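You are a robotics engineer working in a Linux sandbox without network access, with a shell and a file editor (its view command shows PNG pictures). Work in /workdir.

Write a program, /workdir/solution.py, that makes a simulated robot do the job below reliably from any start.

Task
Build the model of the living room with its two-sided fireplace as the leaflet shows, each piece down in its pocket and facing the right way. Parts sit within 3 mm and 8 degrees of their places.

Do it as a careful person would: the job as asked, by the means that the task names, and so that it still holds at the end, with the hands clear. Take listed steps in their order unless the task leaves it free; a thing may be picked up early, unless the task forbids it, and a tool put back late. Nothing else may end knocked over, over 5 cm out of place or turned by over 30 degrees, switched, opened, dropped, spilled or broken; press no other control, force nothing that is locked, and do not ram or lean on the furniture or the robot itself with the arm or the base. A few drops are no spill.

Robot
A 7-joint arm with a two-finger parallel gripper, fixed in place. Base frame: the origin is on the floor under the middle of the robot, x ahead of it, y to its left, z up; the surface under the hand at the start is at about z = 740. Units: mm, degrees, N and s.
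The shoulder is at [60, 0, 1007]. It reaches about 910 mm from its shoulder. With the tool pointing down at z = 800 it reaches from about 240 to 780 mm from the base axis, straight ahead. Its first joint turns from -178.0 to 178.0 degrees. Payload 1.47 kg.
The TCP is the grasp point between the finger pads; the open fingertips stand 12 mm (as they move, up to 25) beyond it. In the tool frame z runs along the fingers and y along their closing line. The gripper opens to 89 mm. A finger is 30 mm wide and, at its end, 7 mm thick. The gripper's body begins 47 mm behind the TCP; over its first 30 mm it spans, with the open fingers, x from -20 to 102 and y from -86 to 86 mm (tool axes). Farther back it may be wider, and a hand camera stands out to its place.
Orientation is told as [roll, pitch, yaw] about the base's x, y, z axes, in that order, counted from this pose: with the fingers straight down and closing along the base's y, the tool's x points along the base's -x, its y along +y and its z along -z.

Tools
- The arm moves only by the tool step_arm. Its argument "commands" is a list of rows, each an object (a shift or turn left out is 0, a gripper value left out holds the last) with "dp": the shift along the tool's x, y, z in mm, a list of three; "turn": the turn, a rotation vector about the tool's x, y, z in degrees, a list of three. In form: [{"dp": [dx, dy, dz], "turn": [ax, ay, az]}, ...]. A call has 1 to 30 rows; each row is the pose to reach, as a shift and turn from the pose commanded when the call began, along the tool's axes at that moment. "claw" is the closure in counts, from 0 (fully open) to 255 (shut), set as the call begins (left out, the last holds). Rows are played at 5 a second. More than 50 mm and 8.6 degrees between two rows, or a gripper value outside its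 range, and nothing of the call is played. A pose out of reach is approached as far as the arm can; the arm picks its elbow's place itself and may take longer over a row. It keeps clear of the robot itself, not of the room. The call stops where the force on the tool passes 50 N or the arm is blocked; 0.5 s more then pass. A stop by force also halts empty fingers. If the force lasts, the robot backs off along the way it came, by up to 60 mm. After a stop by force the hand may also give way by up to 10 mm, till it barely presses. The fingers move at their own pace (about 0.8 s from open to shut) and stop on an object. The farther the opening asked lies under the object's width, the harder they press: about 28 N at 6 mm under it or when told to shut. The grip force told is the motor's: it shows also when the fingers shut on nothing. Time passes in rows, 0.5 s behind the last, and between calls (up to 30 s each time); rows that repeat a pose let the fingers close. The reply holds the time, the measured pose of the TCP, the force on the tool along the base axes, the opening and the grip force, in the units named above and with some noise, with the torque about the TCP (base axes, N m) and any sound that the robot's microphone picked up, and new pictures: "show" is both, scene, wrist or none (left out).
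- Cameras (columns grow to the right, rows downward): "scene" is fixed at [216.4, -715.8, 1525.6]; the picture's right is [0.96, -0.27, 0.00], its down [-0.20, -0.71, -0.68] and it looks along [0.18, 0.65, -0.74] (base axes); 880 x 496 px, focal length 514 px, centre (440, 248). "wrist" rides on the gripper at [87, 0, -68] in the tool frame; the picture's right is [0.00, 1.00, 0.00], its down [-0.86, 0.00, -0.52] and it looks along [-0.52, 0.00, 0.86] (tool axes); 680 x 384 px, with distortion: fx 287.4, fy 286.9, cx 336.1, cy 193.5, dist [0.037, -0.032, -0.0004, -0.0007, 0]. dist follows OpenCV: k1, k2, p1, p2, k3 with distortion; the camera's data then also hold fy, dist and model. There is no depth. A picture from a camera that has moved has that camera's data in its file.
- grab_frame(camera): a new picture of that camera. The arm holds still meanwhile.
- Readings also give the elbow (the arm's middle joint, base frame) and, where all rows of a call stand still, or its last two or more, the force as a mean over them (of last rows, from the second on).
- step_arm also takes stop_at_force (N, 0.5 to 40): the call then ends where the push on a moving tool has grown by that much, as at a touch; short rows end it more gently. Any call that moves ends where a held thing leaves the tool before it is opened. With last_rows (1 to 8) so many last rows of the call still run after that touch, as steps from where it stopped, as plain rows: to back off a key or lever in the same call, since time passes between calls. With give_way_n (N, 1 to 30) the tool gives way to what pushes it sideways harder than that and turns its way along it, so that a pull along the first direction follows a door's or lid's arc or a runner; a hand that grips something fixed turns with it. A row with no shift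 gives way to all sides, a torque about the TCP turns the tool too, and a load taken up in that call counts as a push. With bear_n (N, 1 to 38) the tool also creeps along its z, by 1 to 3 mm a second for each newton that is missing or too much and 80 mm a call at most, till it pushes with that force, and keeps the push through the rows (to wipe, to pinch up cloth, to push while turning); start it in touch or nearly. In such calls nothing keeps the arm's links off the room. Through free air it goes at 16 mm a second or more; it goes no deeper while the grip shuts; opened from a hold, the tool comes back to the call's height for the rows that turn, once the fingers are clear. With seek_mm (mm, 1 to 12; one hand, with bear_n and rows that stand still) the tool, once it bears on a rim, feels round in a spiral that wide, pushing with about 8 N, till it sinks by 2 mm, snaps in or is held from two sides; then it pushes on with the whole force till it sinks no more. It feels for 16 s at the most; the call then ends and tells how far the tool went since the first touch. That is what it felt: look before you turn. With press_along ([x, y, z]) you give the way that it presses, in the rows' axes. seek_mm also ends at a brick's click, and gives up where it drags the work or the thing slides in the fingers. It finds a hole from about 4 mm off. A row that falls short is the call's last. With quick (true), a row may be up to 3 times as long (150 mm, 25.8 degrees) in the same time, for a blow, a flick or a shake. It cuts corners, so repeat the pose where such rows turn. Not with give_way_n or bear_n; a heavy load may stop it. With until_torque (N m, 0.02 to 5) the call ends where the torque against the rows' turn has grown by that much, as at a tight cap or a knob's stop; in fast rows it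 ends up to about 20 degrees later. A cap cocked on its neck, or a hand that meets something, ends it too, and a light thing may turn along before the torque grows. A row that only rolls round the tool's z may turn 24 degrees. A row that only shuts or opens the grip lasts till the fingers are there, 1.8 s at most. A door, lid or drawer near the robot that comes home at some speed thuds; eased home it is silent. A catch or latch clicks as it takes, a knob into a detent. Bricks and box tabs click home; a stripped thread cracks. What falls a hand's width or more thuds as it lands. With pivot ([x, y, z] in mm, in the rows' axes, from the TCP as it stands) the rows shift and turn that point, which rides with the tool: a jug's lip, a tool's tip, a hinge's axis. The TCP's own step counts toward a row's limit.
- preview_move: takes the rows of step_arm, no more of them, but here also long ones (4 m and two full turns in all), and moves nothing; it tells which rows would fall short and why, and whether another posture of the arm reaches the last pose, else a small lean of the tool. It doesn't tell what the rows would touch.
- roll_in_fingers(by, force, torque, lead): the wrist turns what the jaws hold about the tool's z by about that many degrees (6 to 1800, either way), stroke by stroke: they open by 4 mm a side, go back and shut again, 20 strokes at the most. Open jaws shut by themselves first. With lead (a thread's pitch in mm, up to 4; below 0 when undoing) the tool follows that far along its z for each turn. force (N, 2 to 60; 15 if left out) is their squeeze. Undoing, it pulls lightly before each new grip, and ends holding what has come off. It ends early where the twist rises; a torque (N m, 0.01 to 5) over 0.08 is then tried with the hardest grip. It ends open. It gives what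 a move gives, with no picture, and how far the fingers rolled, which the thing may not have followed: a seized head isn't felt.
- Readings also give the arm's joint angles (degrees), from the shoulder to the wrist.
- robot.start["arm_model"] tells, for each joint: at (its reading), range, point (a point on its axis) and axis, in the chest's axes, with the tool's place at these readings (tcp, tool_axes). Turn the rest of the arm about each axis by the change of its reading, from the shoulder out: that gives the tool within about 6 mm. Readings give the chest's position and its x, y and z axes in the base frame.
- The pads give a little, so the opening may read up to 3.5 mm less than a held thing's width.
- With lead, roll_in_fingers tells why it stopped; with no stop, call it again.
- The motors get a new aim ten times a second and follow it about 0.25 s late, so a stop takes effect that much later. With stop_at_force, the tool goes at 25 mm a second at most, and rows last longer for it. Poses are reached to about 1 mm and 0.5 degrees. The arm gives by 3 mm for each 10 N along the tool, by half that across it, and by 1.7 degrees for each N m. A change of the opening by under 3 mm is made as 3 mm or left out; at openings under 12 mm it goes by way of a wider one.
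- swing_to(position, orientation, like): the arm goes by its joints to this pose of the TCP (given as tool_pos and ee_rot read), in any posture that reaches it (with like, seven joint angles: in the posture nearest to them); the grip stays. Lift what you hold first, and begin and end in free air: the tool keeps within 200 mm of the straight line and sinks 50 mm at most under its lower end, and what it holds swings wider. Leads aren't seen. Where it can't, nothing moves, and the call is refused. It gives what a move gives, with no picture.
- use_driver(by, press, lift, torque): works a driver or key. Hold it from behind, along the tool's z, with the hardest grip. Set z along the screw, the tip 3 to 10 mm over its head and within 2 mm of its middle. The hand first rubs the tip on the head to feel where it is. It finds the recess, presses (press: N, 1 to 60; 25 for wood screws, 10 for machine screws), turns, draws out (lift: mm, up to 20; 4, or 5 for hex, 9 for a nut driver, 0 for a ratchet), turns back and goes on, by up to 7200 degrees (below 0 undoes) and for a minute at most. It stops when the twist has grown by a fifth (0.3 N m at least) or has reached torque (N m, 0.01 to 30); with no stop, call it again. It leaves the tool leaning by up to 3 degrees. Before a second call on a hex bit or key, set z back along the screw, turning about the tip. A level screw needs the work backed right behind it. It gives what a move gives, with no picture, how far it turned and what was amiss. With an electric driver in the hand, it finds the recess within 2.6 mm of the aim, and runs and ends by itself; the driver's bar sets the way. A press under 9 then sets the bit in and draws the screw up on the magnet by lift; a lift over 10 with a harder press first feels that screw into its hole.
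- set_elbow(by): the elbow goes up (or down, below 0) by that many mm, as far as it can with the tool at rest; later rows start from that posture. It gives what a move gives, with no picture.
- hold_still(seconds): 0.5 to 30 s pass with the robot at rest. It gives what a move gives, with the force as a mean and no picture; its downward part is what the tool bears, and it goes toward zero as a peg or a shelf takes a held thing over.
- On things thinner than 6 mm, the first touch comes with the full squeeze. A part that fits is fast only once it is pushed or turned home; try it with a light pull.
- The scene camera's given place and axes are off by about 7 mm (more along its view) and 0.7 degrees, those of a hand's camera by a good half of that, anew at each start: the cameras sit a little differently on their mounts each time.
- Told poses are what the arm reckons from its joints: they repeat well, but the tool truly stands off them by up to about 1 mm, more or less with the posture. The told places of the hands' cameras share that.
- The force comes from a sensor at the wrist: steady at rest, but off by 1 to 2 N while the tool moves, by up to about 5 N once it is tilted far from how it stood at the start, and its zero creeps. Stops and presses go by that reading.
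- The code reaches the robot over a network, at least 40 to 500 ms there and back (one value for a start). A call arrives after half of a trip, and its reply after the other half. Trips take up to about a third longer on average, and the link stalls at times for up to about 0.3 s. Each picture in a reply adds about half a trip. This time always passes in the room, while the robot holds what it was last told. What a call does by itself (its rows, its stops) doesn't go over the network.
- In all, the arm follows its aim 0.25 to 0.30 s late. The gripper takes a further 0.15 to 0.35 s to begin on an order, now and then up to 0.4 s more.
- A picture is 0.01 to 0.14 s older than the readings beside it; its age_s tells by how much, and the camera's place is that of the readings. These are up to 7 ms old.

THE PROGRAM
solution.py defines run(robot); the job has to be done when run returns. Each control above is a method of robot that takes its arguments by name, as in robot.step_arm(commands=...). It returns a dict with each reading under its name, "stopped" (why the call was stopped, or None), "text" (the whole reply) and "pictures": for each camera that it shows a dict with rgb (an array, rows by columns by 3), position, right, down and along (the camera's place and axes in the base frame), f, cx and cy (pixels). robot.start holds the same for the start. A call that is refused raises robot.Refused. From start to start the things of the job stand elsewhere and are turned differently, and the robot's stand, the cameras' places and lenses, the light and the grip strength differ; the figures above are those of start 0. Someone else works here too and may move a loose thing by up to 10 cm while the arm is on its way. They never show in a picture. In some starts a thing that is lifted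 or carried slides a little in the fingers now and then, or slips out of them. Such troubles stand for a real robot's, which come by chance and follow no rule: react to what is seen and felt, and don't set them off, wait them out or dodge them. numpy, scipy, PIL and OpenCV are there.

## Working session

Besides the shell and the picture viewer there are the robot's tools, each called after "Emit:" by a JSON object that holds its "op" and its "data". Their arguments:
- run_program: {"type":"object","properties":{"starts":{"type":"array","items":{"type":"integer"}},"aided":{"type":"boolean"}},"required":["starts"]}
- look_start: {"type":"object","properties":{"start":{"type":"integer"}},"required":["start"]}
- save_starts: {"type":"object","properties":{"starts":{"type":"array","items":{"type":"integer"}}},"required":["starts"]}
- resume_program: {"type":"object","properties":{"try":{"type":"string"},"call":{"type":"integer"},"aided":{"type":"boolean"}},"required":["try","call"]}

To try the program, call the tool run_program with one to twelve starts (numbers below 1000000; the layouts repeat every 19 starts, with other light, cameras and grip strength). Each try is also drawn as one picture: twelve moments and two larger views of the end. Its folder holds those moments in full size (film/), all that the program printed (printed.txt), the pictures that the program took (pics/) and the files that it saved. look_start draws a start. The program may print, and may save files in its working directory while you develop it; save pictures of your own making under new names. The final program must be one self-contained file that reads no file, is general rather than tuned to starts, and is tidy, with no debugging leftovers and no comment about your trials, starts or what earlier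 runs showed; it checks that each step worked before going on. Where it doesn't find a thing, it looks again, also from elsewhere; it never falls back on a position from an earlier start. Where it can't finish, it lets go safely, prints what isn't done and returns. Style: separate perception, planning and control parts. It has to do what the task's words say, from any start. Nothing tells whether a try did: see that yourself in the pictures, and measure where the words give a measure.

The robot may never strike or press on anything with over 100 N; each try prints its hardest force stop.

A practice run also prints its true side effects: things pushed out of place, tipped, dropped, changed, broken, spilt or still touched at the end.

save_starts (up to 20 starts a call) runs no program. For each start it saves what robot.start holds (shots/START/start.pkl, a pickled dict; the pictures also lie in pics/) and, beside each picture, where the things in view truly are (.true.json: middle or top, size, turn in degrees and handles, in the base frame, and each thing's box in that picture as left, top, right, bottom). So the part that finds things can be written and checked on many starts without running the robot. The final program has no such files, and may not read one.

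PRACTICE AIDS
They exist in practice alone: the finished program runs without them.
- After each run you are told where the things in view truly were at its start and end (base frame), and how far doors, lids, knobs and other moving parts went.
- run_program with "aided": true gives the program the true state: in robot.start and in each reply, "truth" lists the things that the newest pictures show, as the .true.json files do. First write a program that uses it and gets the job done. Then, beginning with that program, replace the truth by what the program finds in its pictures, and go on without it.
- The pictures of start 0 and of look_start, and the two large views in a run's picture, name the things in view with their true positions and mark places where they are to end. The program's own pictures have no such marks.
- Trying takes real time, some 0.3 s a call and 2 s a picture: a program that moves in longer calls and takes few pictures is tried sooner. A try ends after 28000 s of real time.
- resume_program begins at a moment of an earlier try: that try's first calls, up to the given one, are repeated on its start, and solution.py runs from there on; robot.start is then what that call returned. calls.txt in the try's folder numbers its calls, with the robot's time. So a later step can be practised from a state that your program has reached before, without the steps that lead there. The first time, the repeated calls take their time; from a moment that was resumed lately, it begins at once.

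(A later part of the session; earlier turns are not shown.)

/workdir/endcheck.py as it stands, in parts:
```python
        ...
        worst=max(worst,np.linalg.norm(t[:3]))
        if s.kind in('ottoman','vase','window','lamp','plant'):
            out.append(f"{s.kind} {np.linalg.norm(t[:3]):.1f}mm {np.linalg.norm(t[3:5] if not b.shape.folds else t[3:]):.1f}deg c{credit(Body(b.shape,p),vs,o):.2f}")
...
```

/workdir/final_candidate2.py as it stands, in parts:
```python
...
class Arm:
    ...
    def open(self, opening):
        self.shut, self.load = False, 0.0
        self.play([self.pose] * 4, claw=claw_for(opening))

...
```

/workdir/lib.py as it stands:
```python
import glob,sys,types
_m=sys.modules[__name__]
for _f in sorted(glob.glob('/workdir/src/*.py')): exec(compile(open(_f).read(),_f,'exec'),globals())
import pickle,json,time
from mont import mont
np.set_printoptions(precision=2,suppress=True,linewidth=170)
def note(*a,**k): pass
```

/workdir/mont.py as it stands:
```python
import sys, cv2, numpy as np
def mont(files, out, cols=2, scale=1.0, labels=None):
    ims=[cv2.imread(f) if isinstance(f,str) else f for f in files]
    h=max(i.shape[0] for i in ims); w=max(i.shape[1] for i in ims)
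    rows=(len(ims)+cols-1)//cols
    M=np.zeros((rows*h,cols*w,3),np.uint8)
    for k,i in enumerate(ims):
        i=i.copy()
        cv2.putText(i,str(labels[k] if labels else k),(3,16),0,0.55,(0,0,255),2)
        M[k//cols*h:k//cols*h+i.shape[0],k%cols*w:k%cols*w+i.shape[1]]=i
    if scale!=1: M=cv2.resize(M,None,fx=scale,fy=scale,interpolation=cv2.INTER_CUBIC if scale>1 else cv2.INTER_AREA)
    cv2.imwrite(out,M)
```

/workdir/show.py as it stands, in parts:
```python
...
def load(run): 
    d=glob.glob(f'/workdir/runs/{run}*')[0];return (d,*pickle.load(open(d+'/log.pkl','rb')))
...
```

View /workdir/v/a.png

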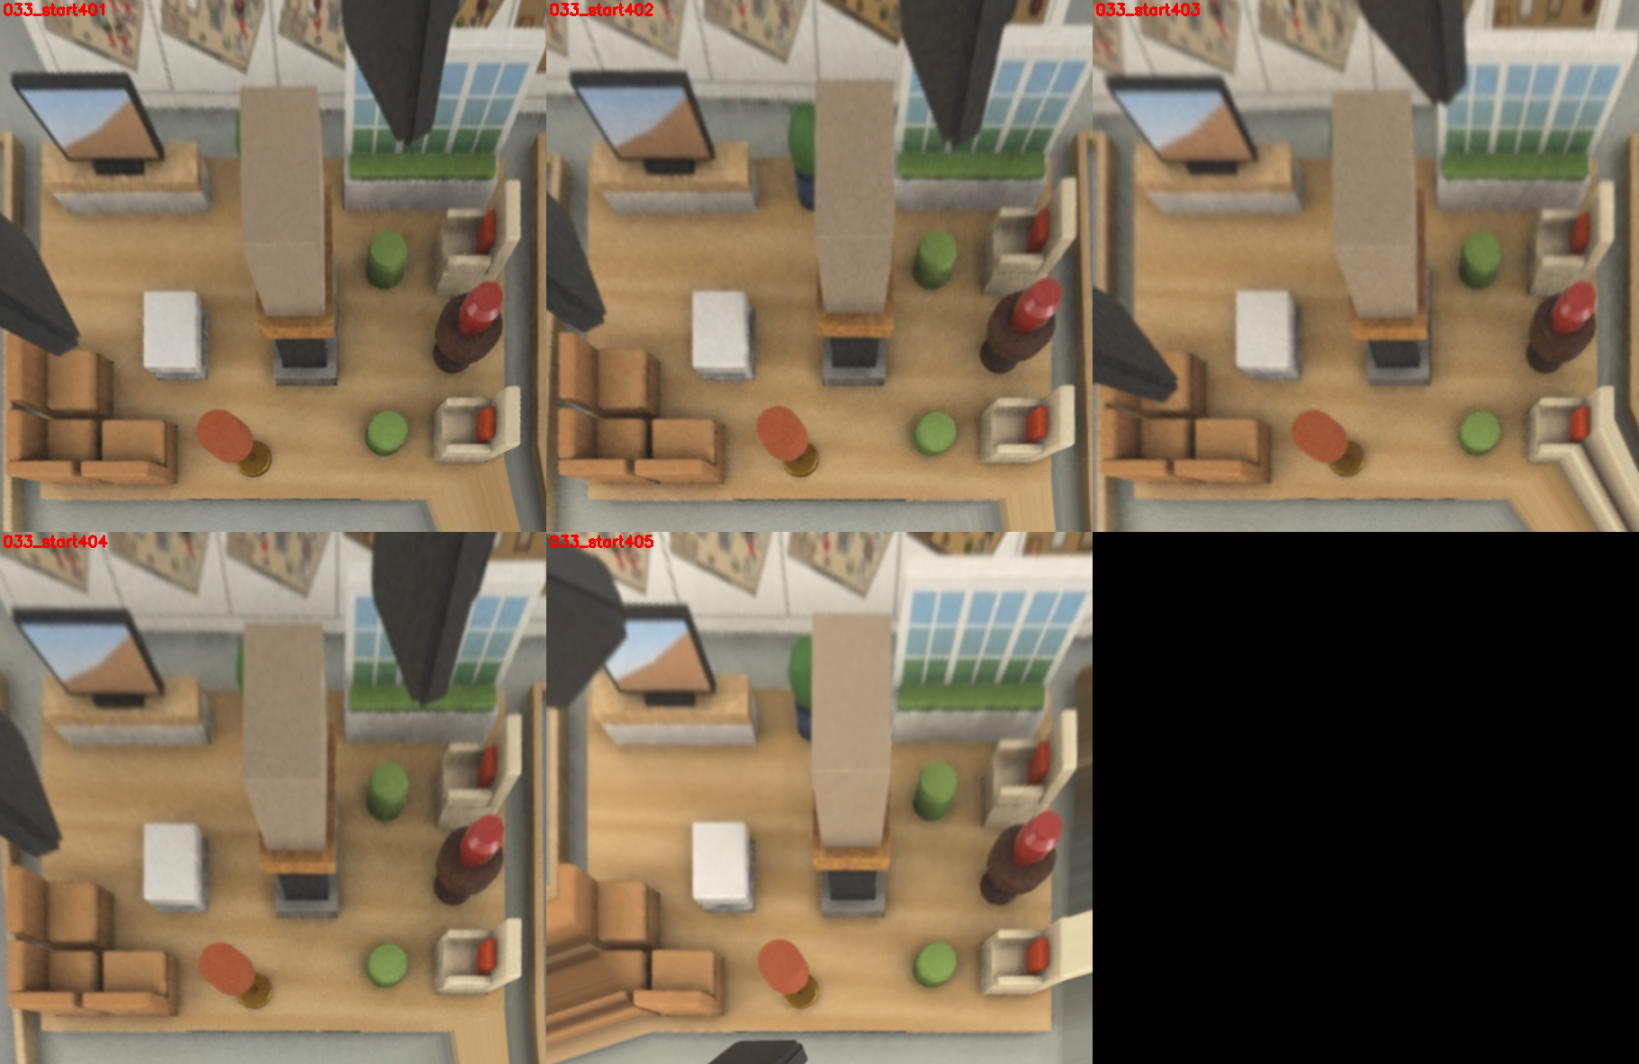

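View /workdir/v/b.png

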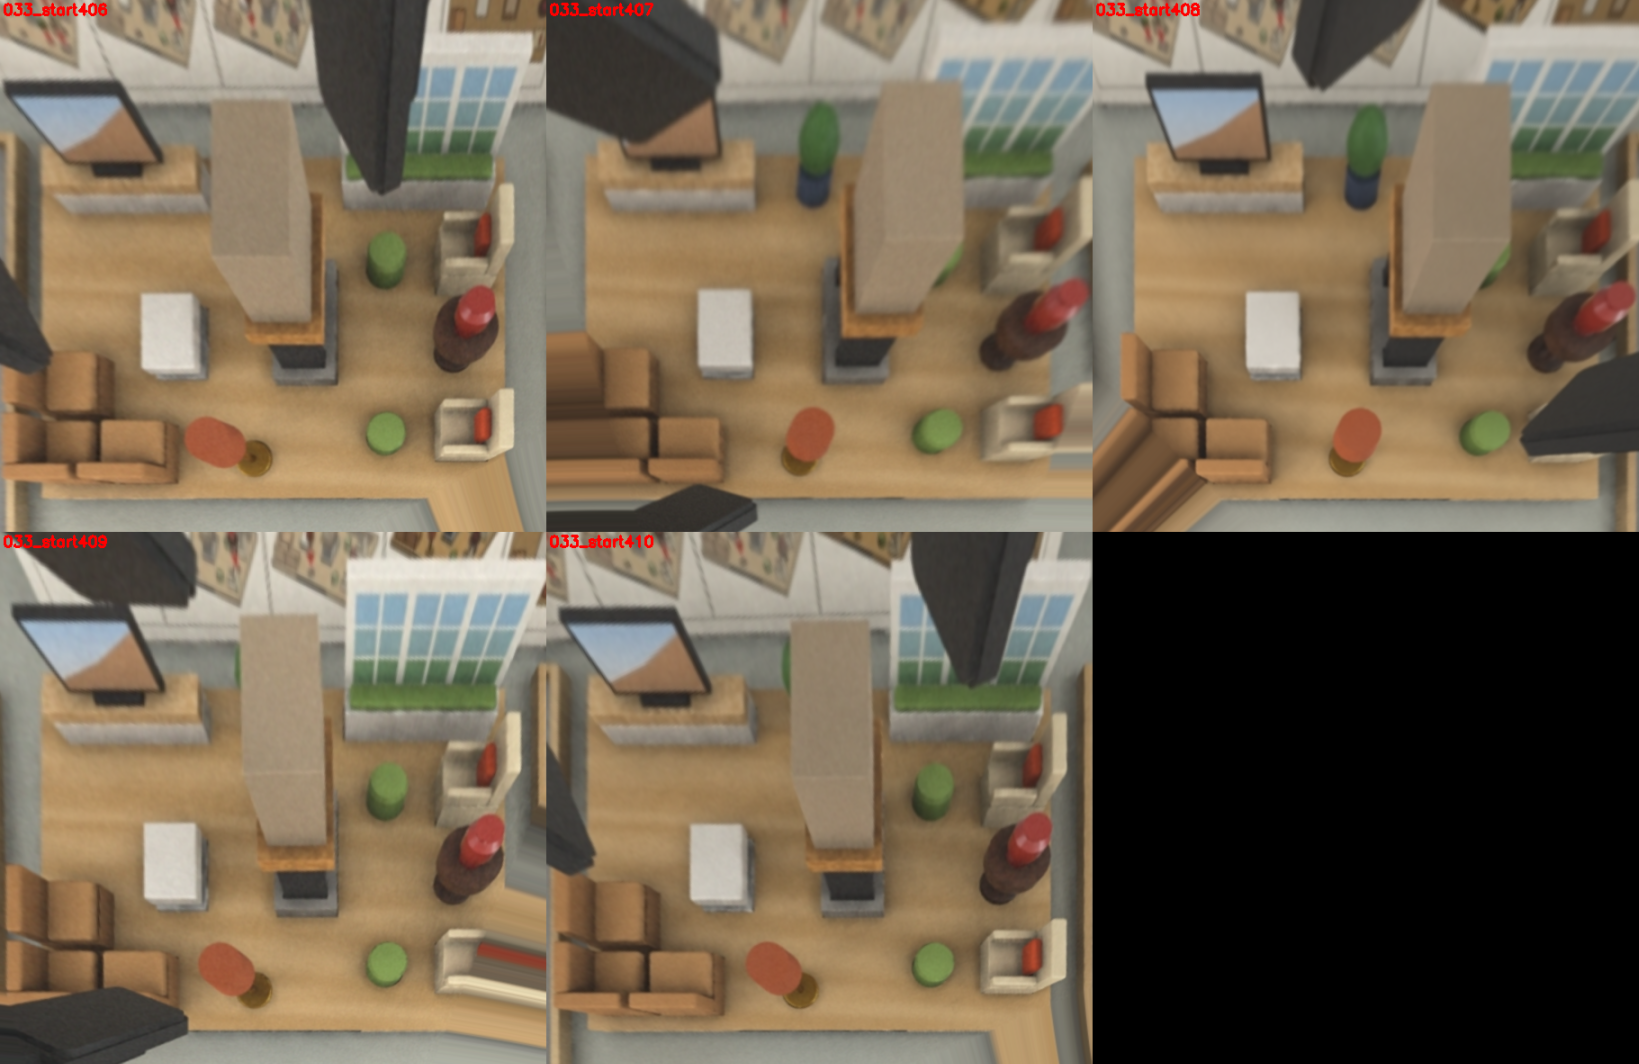

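```bash
cd /workdir && export OMP_NUM_THREADS=1 OPENBLAS_NUM_THREADS=1 && sed -i "s/if s.kind in('ottoman','vase','window','lamp','plant'):/if s.kind in('ottoman','vase','window','lamp','plant') or np.linalg.norm(t[:3])>2.5:/" endcheck.py && python3 endcheck.py v/c.png 033_start401 033_start403 033_start407; head -30 runs/033_start406/calls.txt | cut -c1-200; for s in 402 405 406 407; do echo == $s; grep -n -i "left the\|thud\|block\|short\|swing" runs/033_start$s/calls.txt | cut -c1-220; done
```

```text
033_start401 plate moved 0.2 worst 3.4 | fire 3.4mm 4.4deg c0.53; ottoman 0.6mm 0.6deg c0.70; ottoman 0.5mm 1.0deg c0.72; vase 2.5mm 2.2deg c0.58; window 0.3mm 0.2deg c0.69; lamp 0.7mm 0.3deg c0.76; plant 0.3mm 0.6deg c0.68
033_start403 plate moved 0.1 worst 5.0 | fire 5.0mm 2.5deg c0.41; ottoman 0.4mm 1.2deg c0.60; ottoman 0.5mm 1.0deg c0.66; vase 2.2mm 2.2deg c0.52; window 0.4mm 0.2deg c0.59; lamp 0.4mm 0.5deg c0.70; plant 0.6mm 0.1deg c0.62
033_start407 plate moved 0.3 worst 6.6 | fire 6.6mm 1.5deg c0.42; ottoman 0.7mm 2.0deg c0.53; ottoman 0.3mm 1.2deg c0.62; vase 2.5mm 3.2deg c0.54; window 0.7mm 0.1deg c0.53; lamp 0.5mm 0.4deg c0.69; plant 0.5mm 0.2deg c0.61
1 2.8 s step_arm
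2 3.8 s set_elbow
3 9.1 s step_arm
4 12.9 s step_arm
5 16.1 s step_arm
6 18.8 s step_arm
7 23.4 s step_arm
8 27.4 s step_arm
9 31.2 s step_arm
10 36.5 s step_arm
11 39.9 s step_arm
12 43.3 s step_arm
13 51.1 s step_arm
14 54.3 s step_arm
15 57.8 s step_arm
16 61.0 s step_arm
17 64.8 s step_arm
18 68.5 s step_arm
19 70.2 s set_elbow
20 73.3 s step_arm
21 78.9 s step_arm
22 82.5 s step_arm
23 86.2 s step_arm
24 89.6 s step_arm
25 92.5 s step_arm
26 93.6 s set_elbow
27 97.7 s step_arm
28 99.0 s set_elbow
29 102.5 s step_arm
30 133.6 s set_elbow
== 402
== 405
== 406
239:239 710.7 s swing_to
== 407
```

```bash
cd /workdir && export OMP_NUM_THREADS=1 OPENBLAS_NUM_THREADS=1 && sed -n 215,250p runs/033_start406/calls.txt | tr '\n' ';'; python3 - <<'E'
import glob,json
from mont import mont
for s in (402,405,406,407):
    fs=sorted(glob.glob(f'keep/033_start{s}/*_wrist.json'))
    print('\n',s,' '.join(f"{f.split('/')[-1][:3]}:{json.load(open(f))['position'][2]-740:.0f}" for f in fs[22:]))
E
```

```text
215 639.9 s step_arm;216 643.6 s step_arm;217 649.2 s step_arm;218 650.4 s step_arm;219 654.1 s step_arm;220 655.9 s step_arm;221 657.8 s step_arm;222 659.8 s step_arm;223 666.6 s step_arm;224 670.1 s step_arm;225 672.5 s step_arm;226 680.2 s step_arm;227 683.5 s step_arm;228 685.0 s step_arm;229 686.1 s step_arm;230 687.2 s step_arm;231 689.2 s step_arm;232 690.4 s step_arm;233 692.3 s step_arm;234 695.7 s step_arm;235 697.1 s step_arm;236 700.8 s step_arm;237 705.1 s step_arm;238 709.2 s step_arm;239 710.7 s swing_to;240 716.0 s step_arm;241 719.6 s step_arm;242 724.0 s step_arm;243 726.9 s step_arm;244 728.2 s set_elbow;245 731.5 s step_arm;246 735.1 s step_arm;247 736.5 s set_elbow;248 739.9 s step_arm;249 742.7 s set_elbow;250 749.5 s step_arm;
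 402 035:351 037:297 038:298 043:167 046:110 048:106 053:263 056:262 057:263 058:263 060:311 061:264 062:260 064:166 069:110 071:106 073:142 076:125 083:162 084:166 088:109 090:105 092:151 097:135 103:170 104:171 107:113 110:110 112:176 113:138 120:178 121:131 123:74 125:71 127:176 128:160 134:183 135:221 140:166 142:162 144:267 149:249 153:284 155:170 157:114 159:109 164:262 166:263 167:311 168:262 169:264 170:262 171:263 172:169 175:113 177:110 179:144 181:128 185:166 186:166 188:111 190:108 192:177 197:126 203:167 204:167 205:112 208:107 210:175 214:125 218:166 220:150 221:94 223:89 225:125 227:105 231:142 233:168 235:112 237:107 239:142 241:124 250:160 252:208 254:153 257:150 260:181 264:202 266:172 268:116 270:113 272:169 274:153 277:192 278:173 281:117 284:112 286:145 288:130 291:177 292:171 294:117 296:112 300:146 303:132 311:178 312:169 316:113 318:111 320:196 321:128 324:194 325:167 329:111 332:108 335:159 336:127 339:164 340:181 341:126 343:122 345:158 348:141 351:176 352:186 354:129 356:127 359:159 365:182 367:205 370:149 372:144 374:80 379:101 380:170 383:114 385:110 388:180 390:163 393:201 394:151 397:94 399:91 401:125 405:110 410:111 415:110 423:151 424:241 426:186 428:183 432:218 433:201 436:238 437:185 441:131 443:128 445:163 447:145 452:180 453:263 455:264 456:264 457:263 458:311 459:263 460:263

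 405 036:358 038:303 039:303 043:167 047:110 049:106 052:142 057:124 063:158 064:166 067:111 069:107 073:154 074:137 078:175 079:201 081:134 083:130 085:198 088:160 091:202 094:161 095:106 099:268 100:269 101:319 103:269 104:268 105:269 106:268 109:161 110:105 112:101 114:206 117:189 126:213 127:169 131:114 134:109 139:269 140:268 142:269 143:269 144:319 145:269 146:268 149:170 151:113 153:109 155:214 159:197 162:239 163:165 165:111 168:107 171:147 172:130 175:167 177:166 181:110 183:107 185:176 190:126 193:166 194:167 196:111 199:106 201:175 203:125 207:167 208:192 210:136 212:131 214:167 216:152 225:187 226:167 228:112 230:107 232:141 233:124 237:162 238:196 240:139 242:134 246:196 248:185 253:222 254:174 256:115 258:111 262:147 264:130 269:174 270:174 274:118 276:113 279:149 281:132 286:176 287:172 289:114 291:110 295:192 297:128 300:193 301:169 303:114 305:111 308:168 310:128 313:168 314:181 316:125 318:122 320:158 323:140 328:175 329:171 330:114 332:110 334:180 336:162 339:201 341:191 344:133 346:129 349:164 350:146 358:198 359:214 362:158 364:155 367:190 371:176 376:210 377:187 378:131 380:126 383:161 387:144 391:180 392:268 394:269 396:319 397:269 398:269 399:268 400:270

 406 037:349 040:292 043:292 047:167 049:110 051:105 054:142 055:124 063:159 064:166 067:108 069:105 072:154 076:134 082:171 084:170 086:112 089:109 091:174 096:138 100:177 103:161 105:104 108:100 110:206 115:190 120:214 122:199 124:132 126:129 130:235 133:217 137:258 138:168 140:112 143:109 145:142 148:126 154:165 155:165 158:110 160:106 163:175 164:124 167:166 168:167 172:257 174:257 175:258 176:258 178:257 179:310 180:258 182:168 187:112 189:108 191:178 193:126 197:166 198:189 200:134 202:131 204:165 209:149 212:186 213:167 217:110 220:106 222:141 224:124 227:160 228:172 231:115 233:112 236:167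 238:151 241:191 243:171 247:115 249:111 251:146 254:130 259:176 260:168 262:115 264:111 267:154 269:158 271:148 278:188 285:257 286:257 287:309 288:258 290:258 291:257 293:258 295:170 298:114 300:111 303:146 307:128 310:175 311:169 313:113 315:110 318:192 319:128 324:193 325:169 327:113 330:109 333:167 335:127 338:166 339:182 341:124 343:120 346:154 350:138 354:173 355:168 358:113 360:110 362:179 367:164 370:202 371:190 373:132 375:128 377:163 378:145 382:200 383:215 386:158 388:153 391:188 395:171 398:208 399:186 403:130 405:126 407:161 410:145 413:182 414:258 415:257 416:258 417:309 418:258 419:258 420:258

 407 038:302 040:301 041:301 043:167 047:110 050:106 052:143 055:126 062:161 063:166 066:109 068:105 071:154 074:136 081:173 083:170 085:114 088:109 090:175 095:138 104:177 105:160 106:106 109:101 111:206 113:190 118:214 119:170 122:113 124:110 126:217 131:198 134:239 135:167 138:112 140:109 143:144 147:127 153:166 154:168 157:114 159:109 161:178 162:127 166:166 167:169 168:113 170:109 172:177 175:128 179:166 180:170 182:124 186:266 187:265 189:268 190:267 191:267 193:318 194:267 196:169 200:114 203:110 206:145 207:128 210:165 211:166 214:112 216:107 218:142 222:124 229:161 231:172 233:116 235:111 239:168 240:151 243:191 245:172 246:115 248:111 252:147 253:129 257:176 258:172 262:118 265:114 268:148 269:131 272:176 273:170 277:114 279:110 281:194 282:128 285:193 286:170 290:114 292:108 295:158 299:126 304:164 305:181 309:126 311:122 313:157 317:140 322:176 323:170 328:114 330:110 332:181 334:162 337:200 338:190 342:133 345:129 347:164 351:147 356:201 357:214 358:159 360:155 364:189 365:173 368:210 369:186 371:130 373:127 375:163 379:145 382:182 384:267 385:267 386:266 387:319 388:266 389:267 390:267
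```

```bash
cd /workdir && python3 - <<'E'
from mont import mont
def m(spec,out):
    fs=[f'keep/033_start{s}/{n:03d}_wrist.png' for s,ns in spec for n in ns]
    mont(fs,out,4,.62,[f[14:21] for f in fs])
m([(402,(46,48,53,60)),(402,(157,159,164,167)),(405,(131,134,139,144)),(407,(180,182,186,193))],'v/a.png')
m([(406,(260,262,264,267,269,271,278,285,287,295,300,303))],'v/b.png')
E
```

```text
(no output)
```

View /workdir/v/a.png

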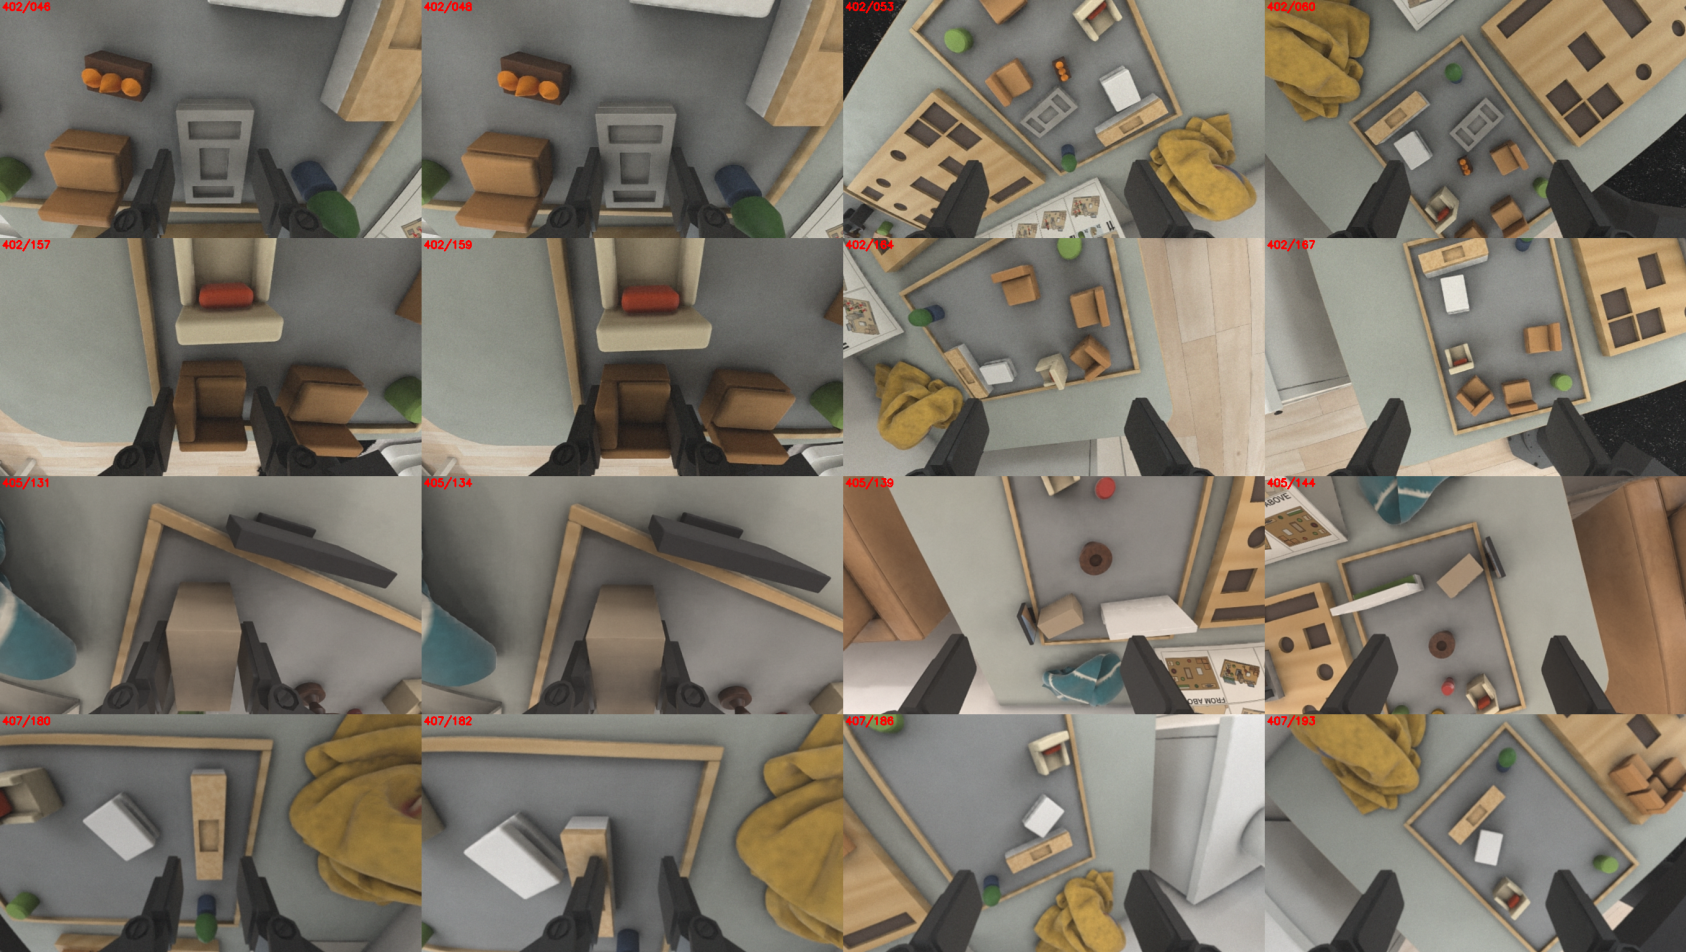

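View /workdir/v/b.png

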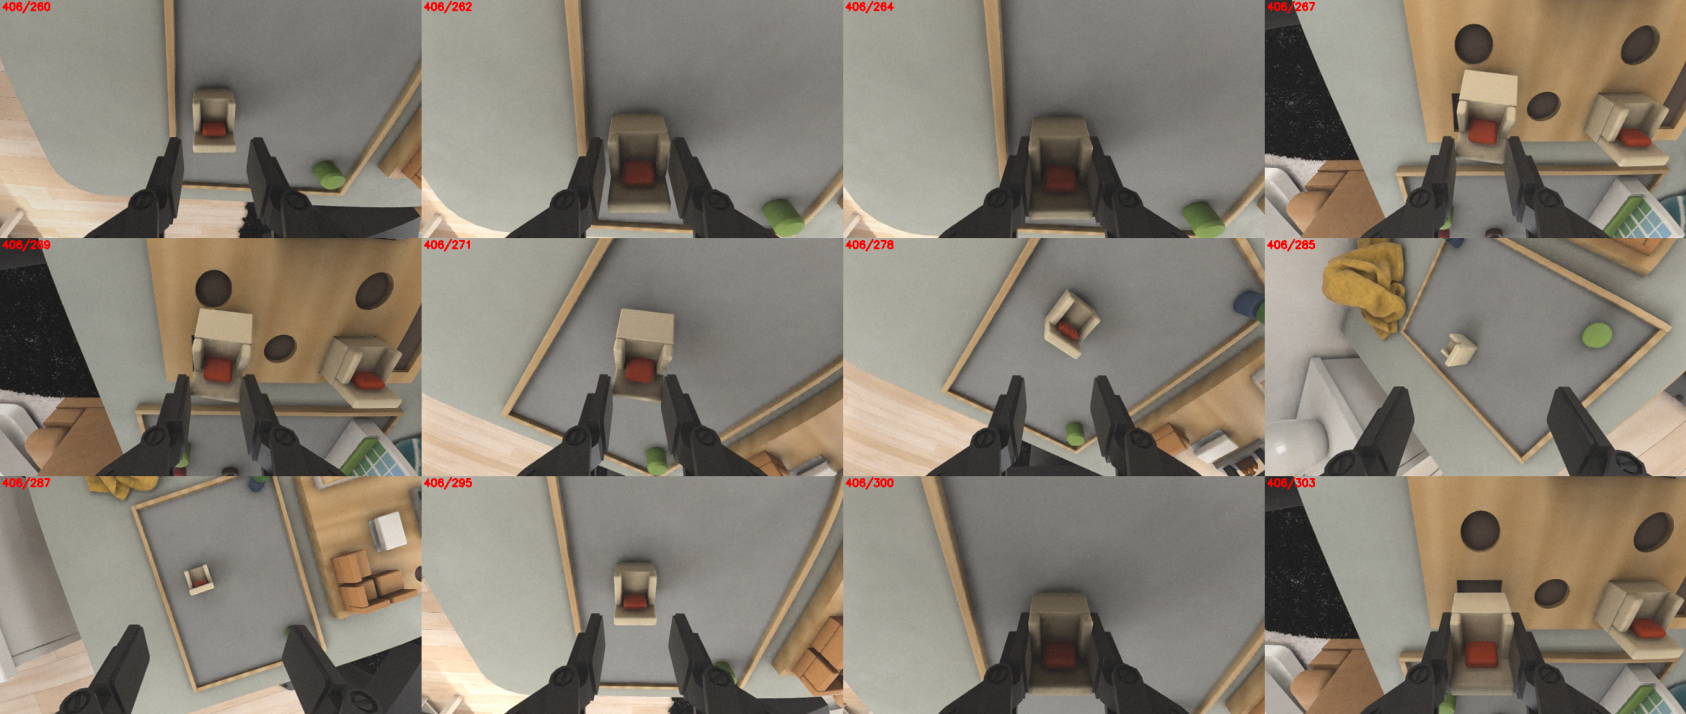

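```bash
cd /workdir && cmp solution.py runs/033_start401/solution.py && echo "solution.py is the file that ran"; grep -n "^import\|^from" solution.py; grep -n -i "truth\|pickle\|debug\|start [0-9]\|trial\|np.load\|imread\|imwrite" solution.py; grep -n "print(" solution.py
```

```text
solution.py is the file that ran
8:import copy
9:import itertools
10:from collections import Counter
11:from contextlib import suppress
12:from dataclasses import dataclass, field
13:from functools import cache, cached_property
14:from operator import itemgetter
16:import cv2
17:import numpy as np
18:from scipy import ndimage
19:from scipy.spatial import ConvexHull, cKDTree
20:from scipy.spatial.transform import Rotation
2078:        self.imprint = Imprint(piece.shape, nearest_twin(piece.shape, piece.pose, self.transfer.source), view, self.others)
2235:            print(f"{transfer.piece.kind}: {setback}; looking again")
2252:                print(f"A look failed: {setback}")
2259:        print("The model is built.")
2261:        print(f"Stopped: {setback}. Not in place: {', '.join(step.kind for step in builder.open_steps())}.")
```

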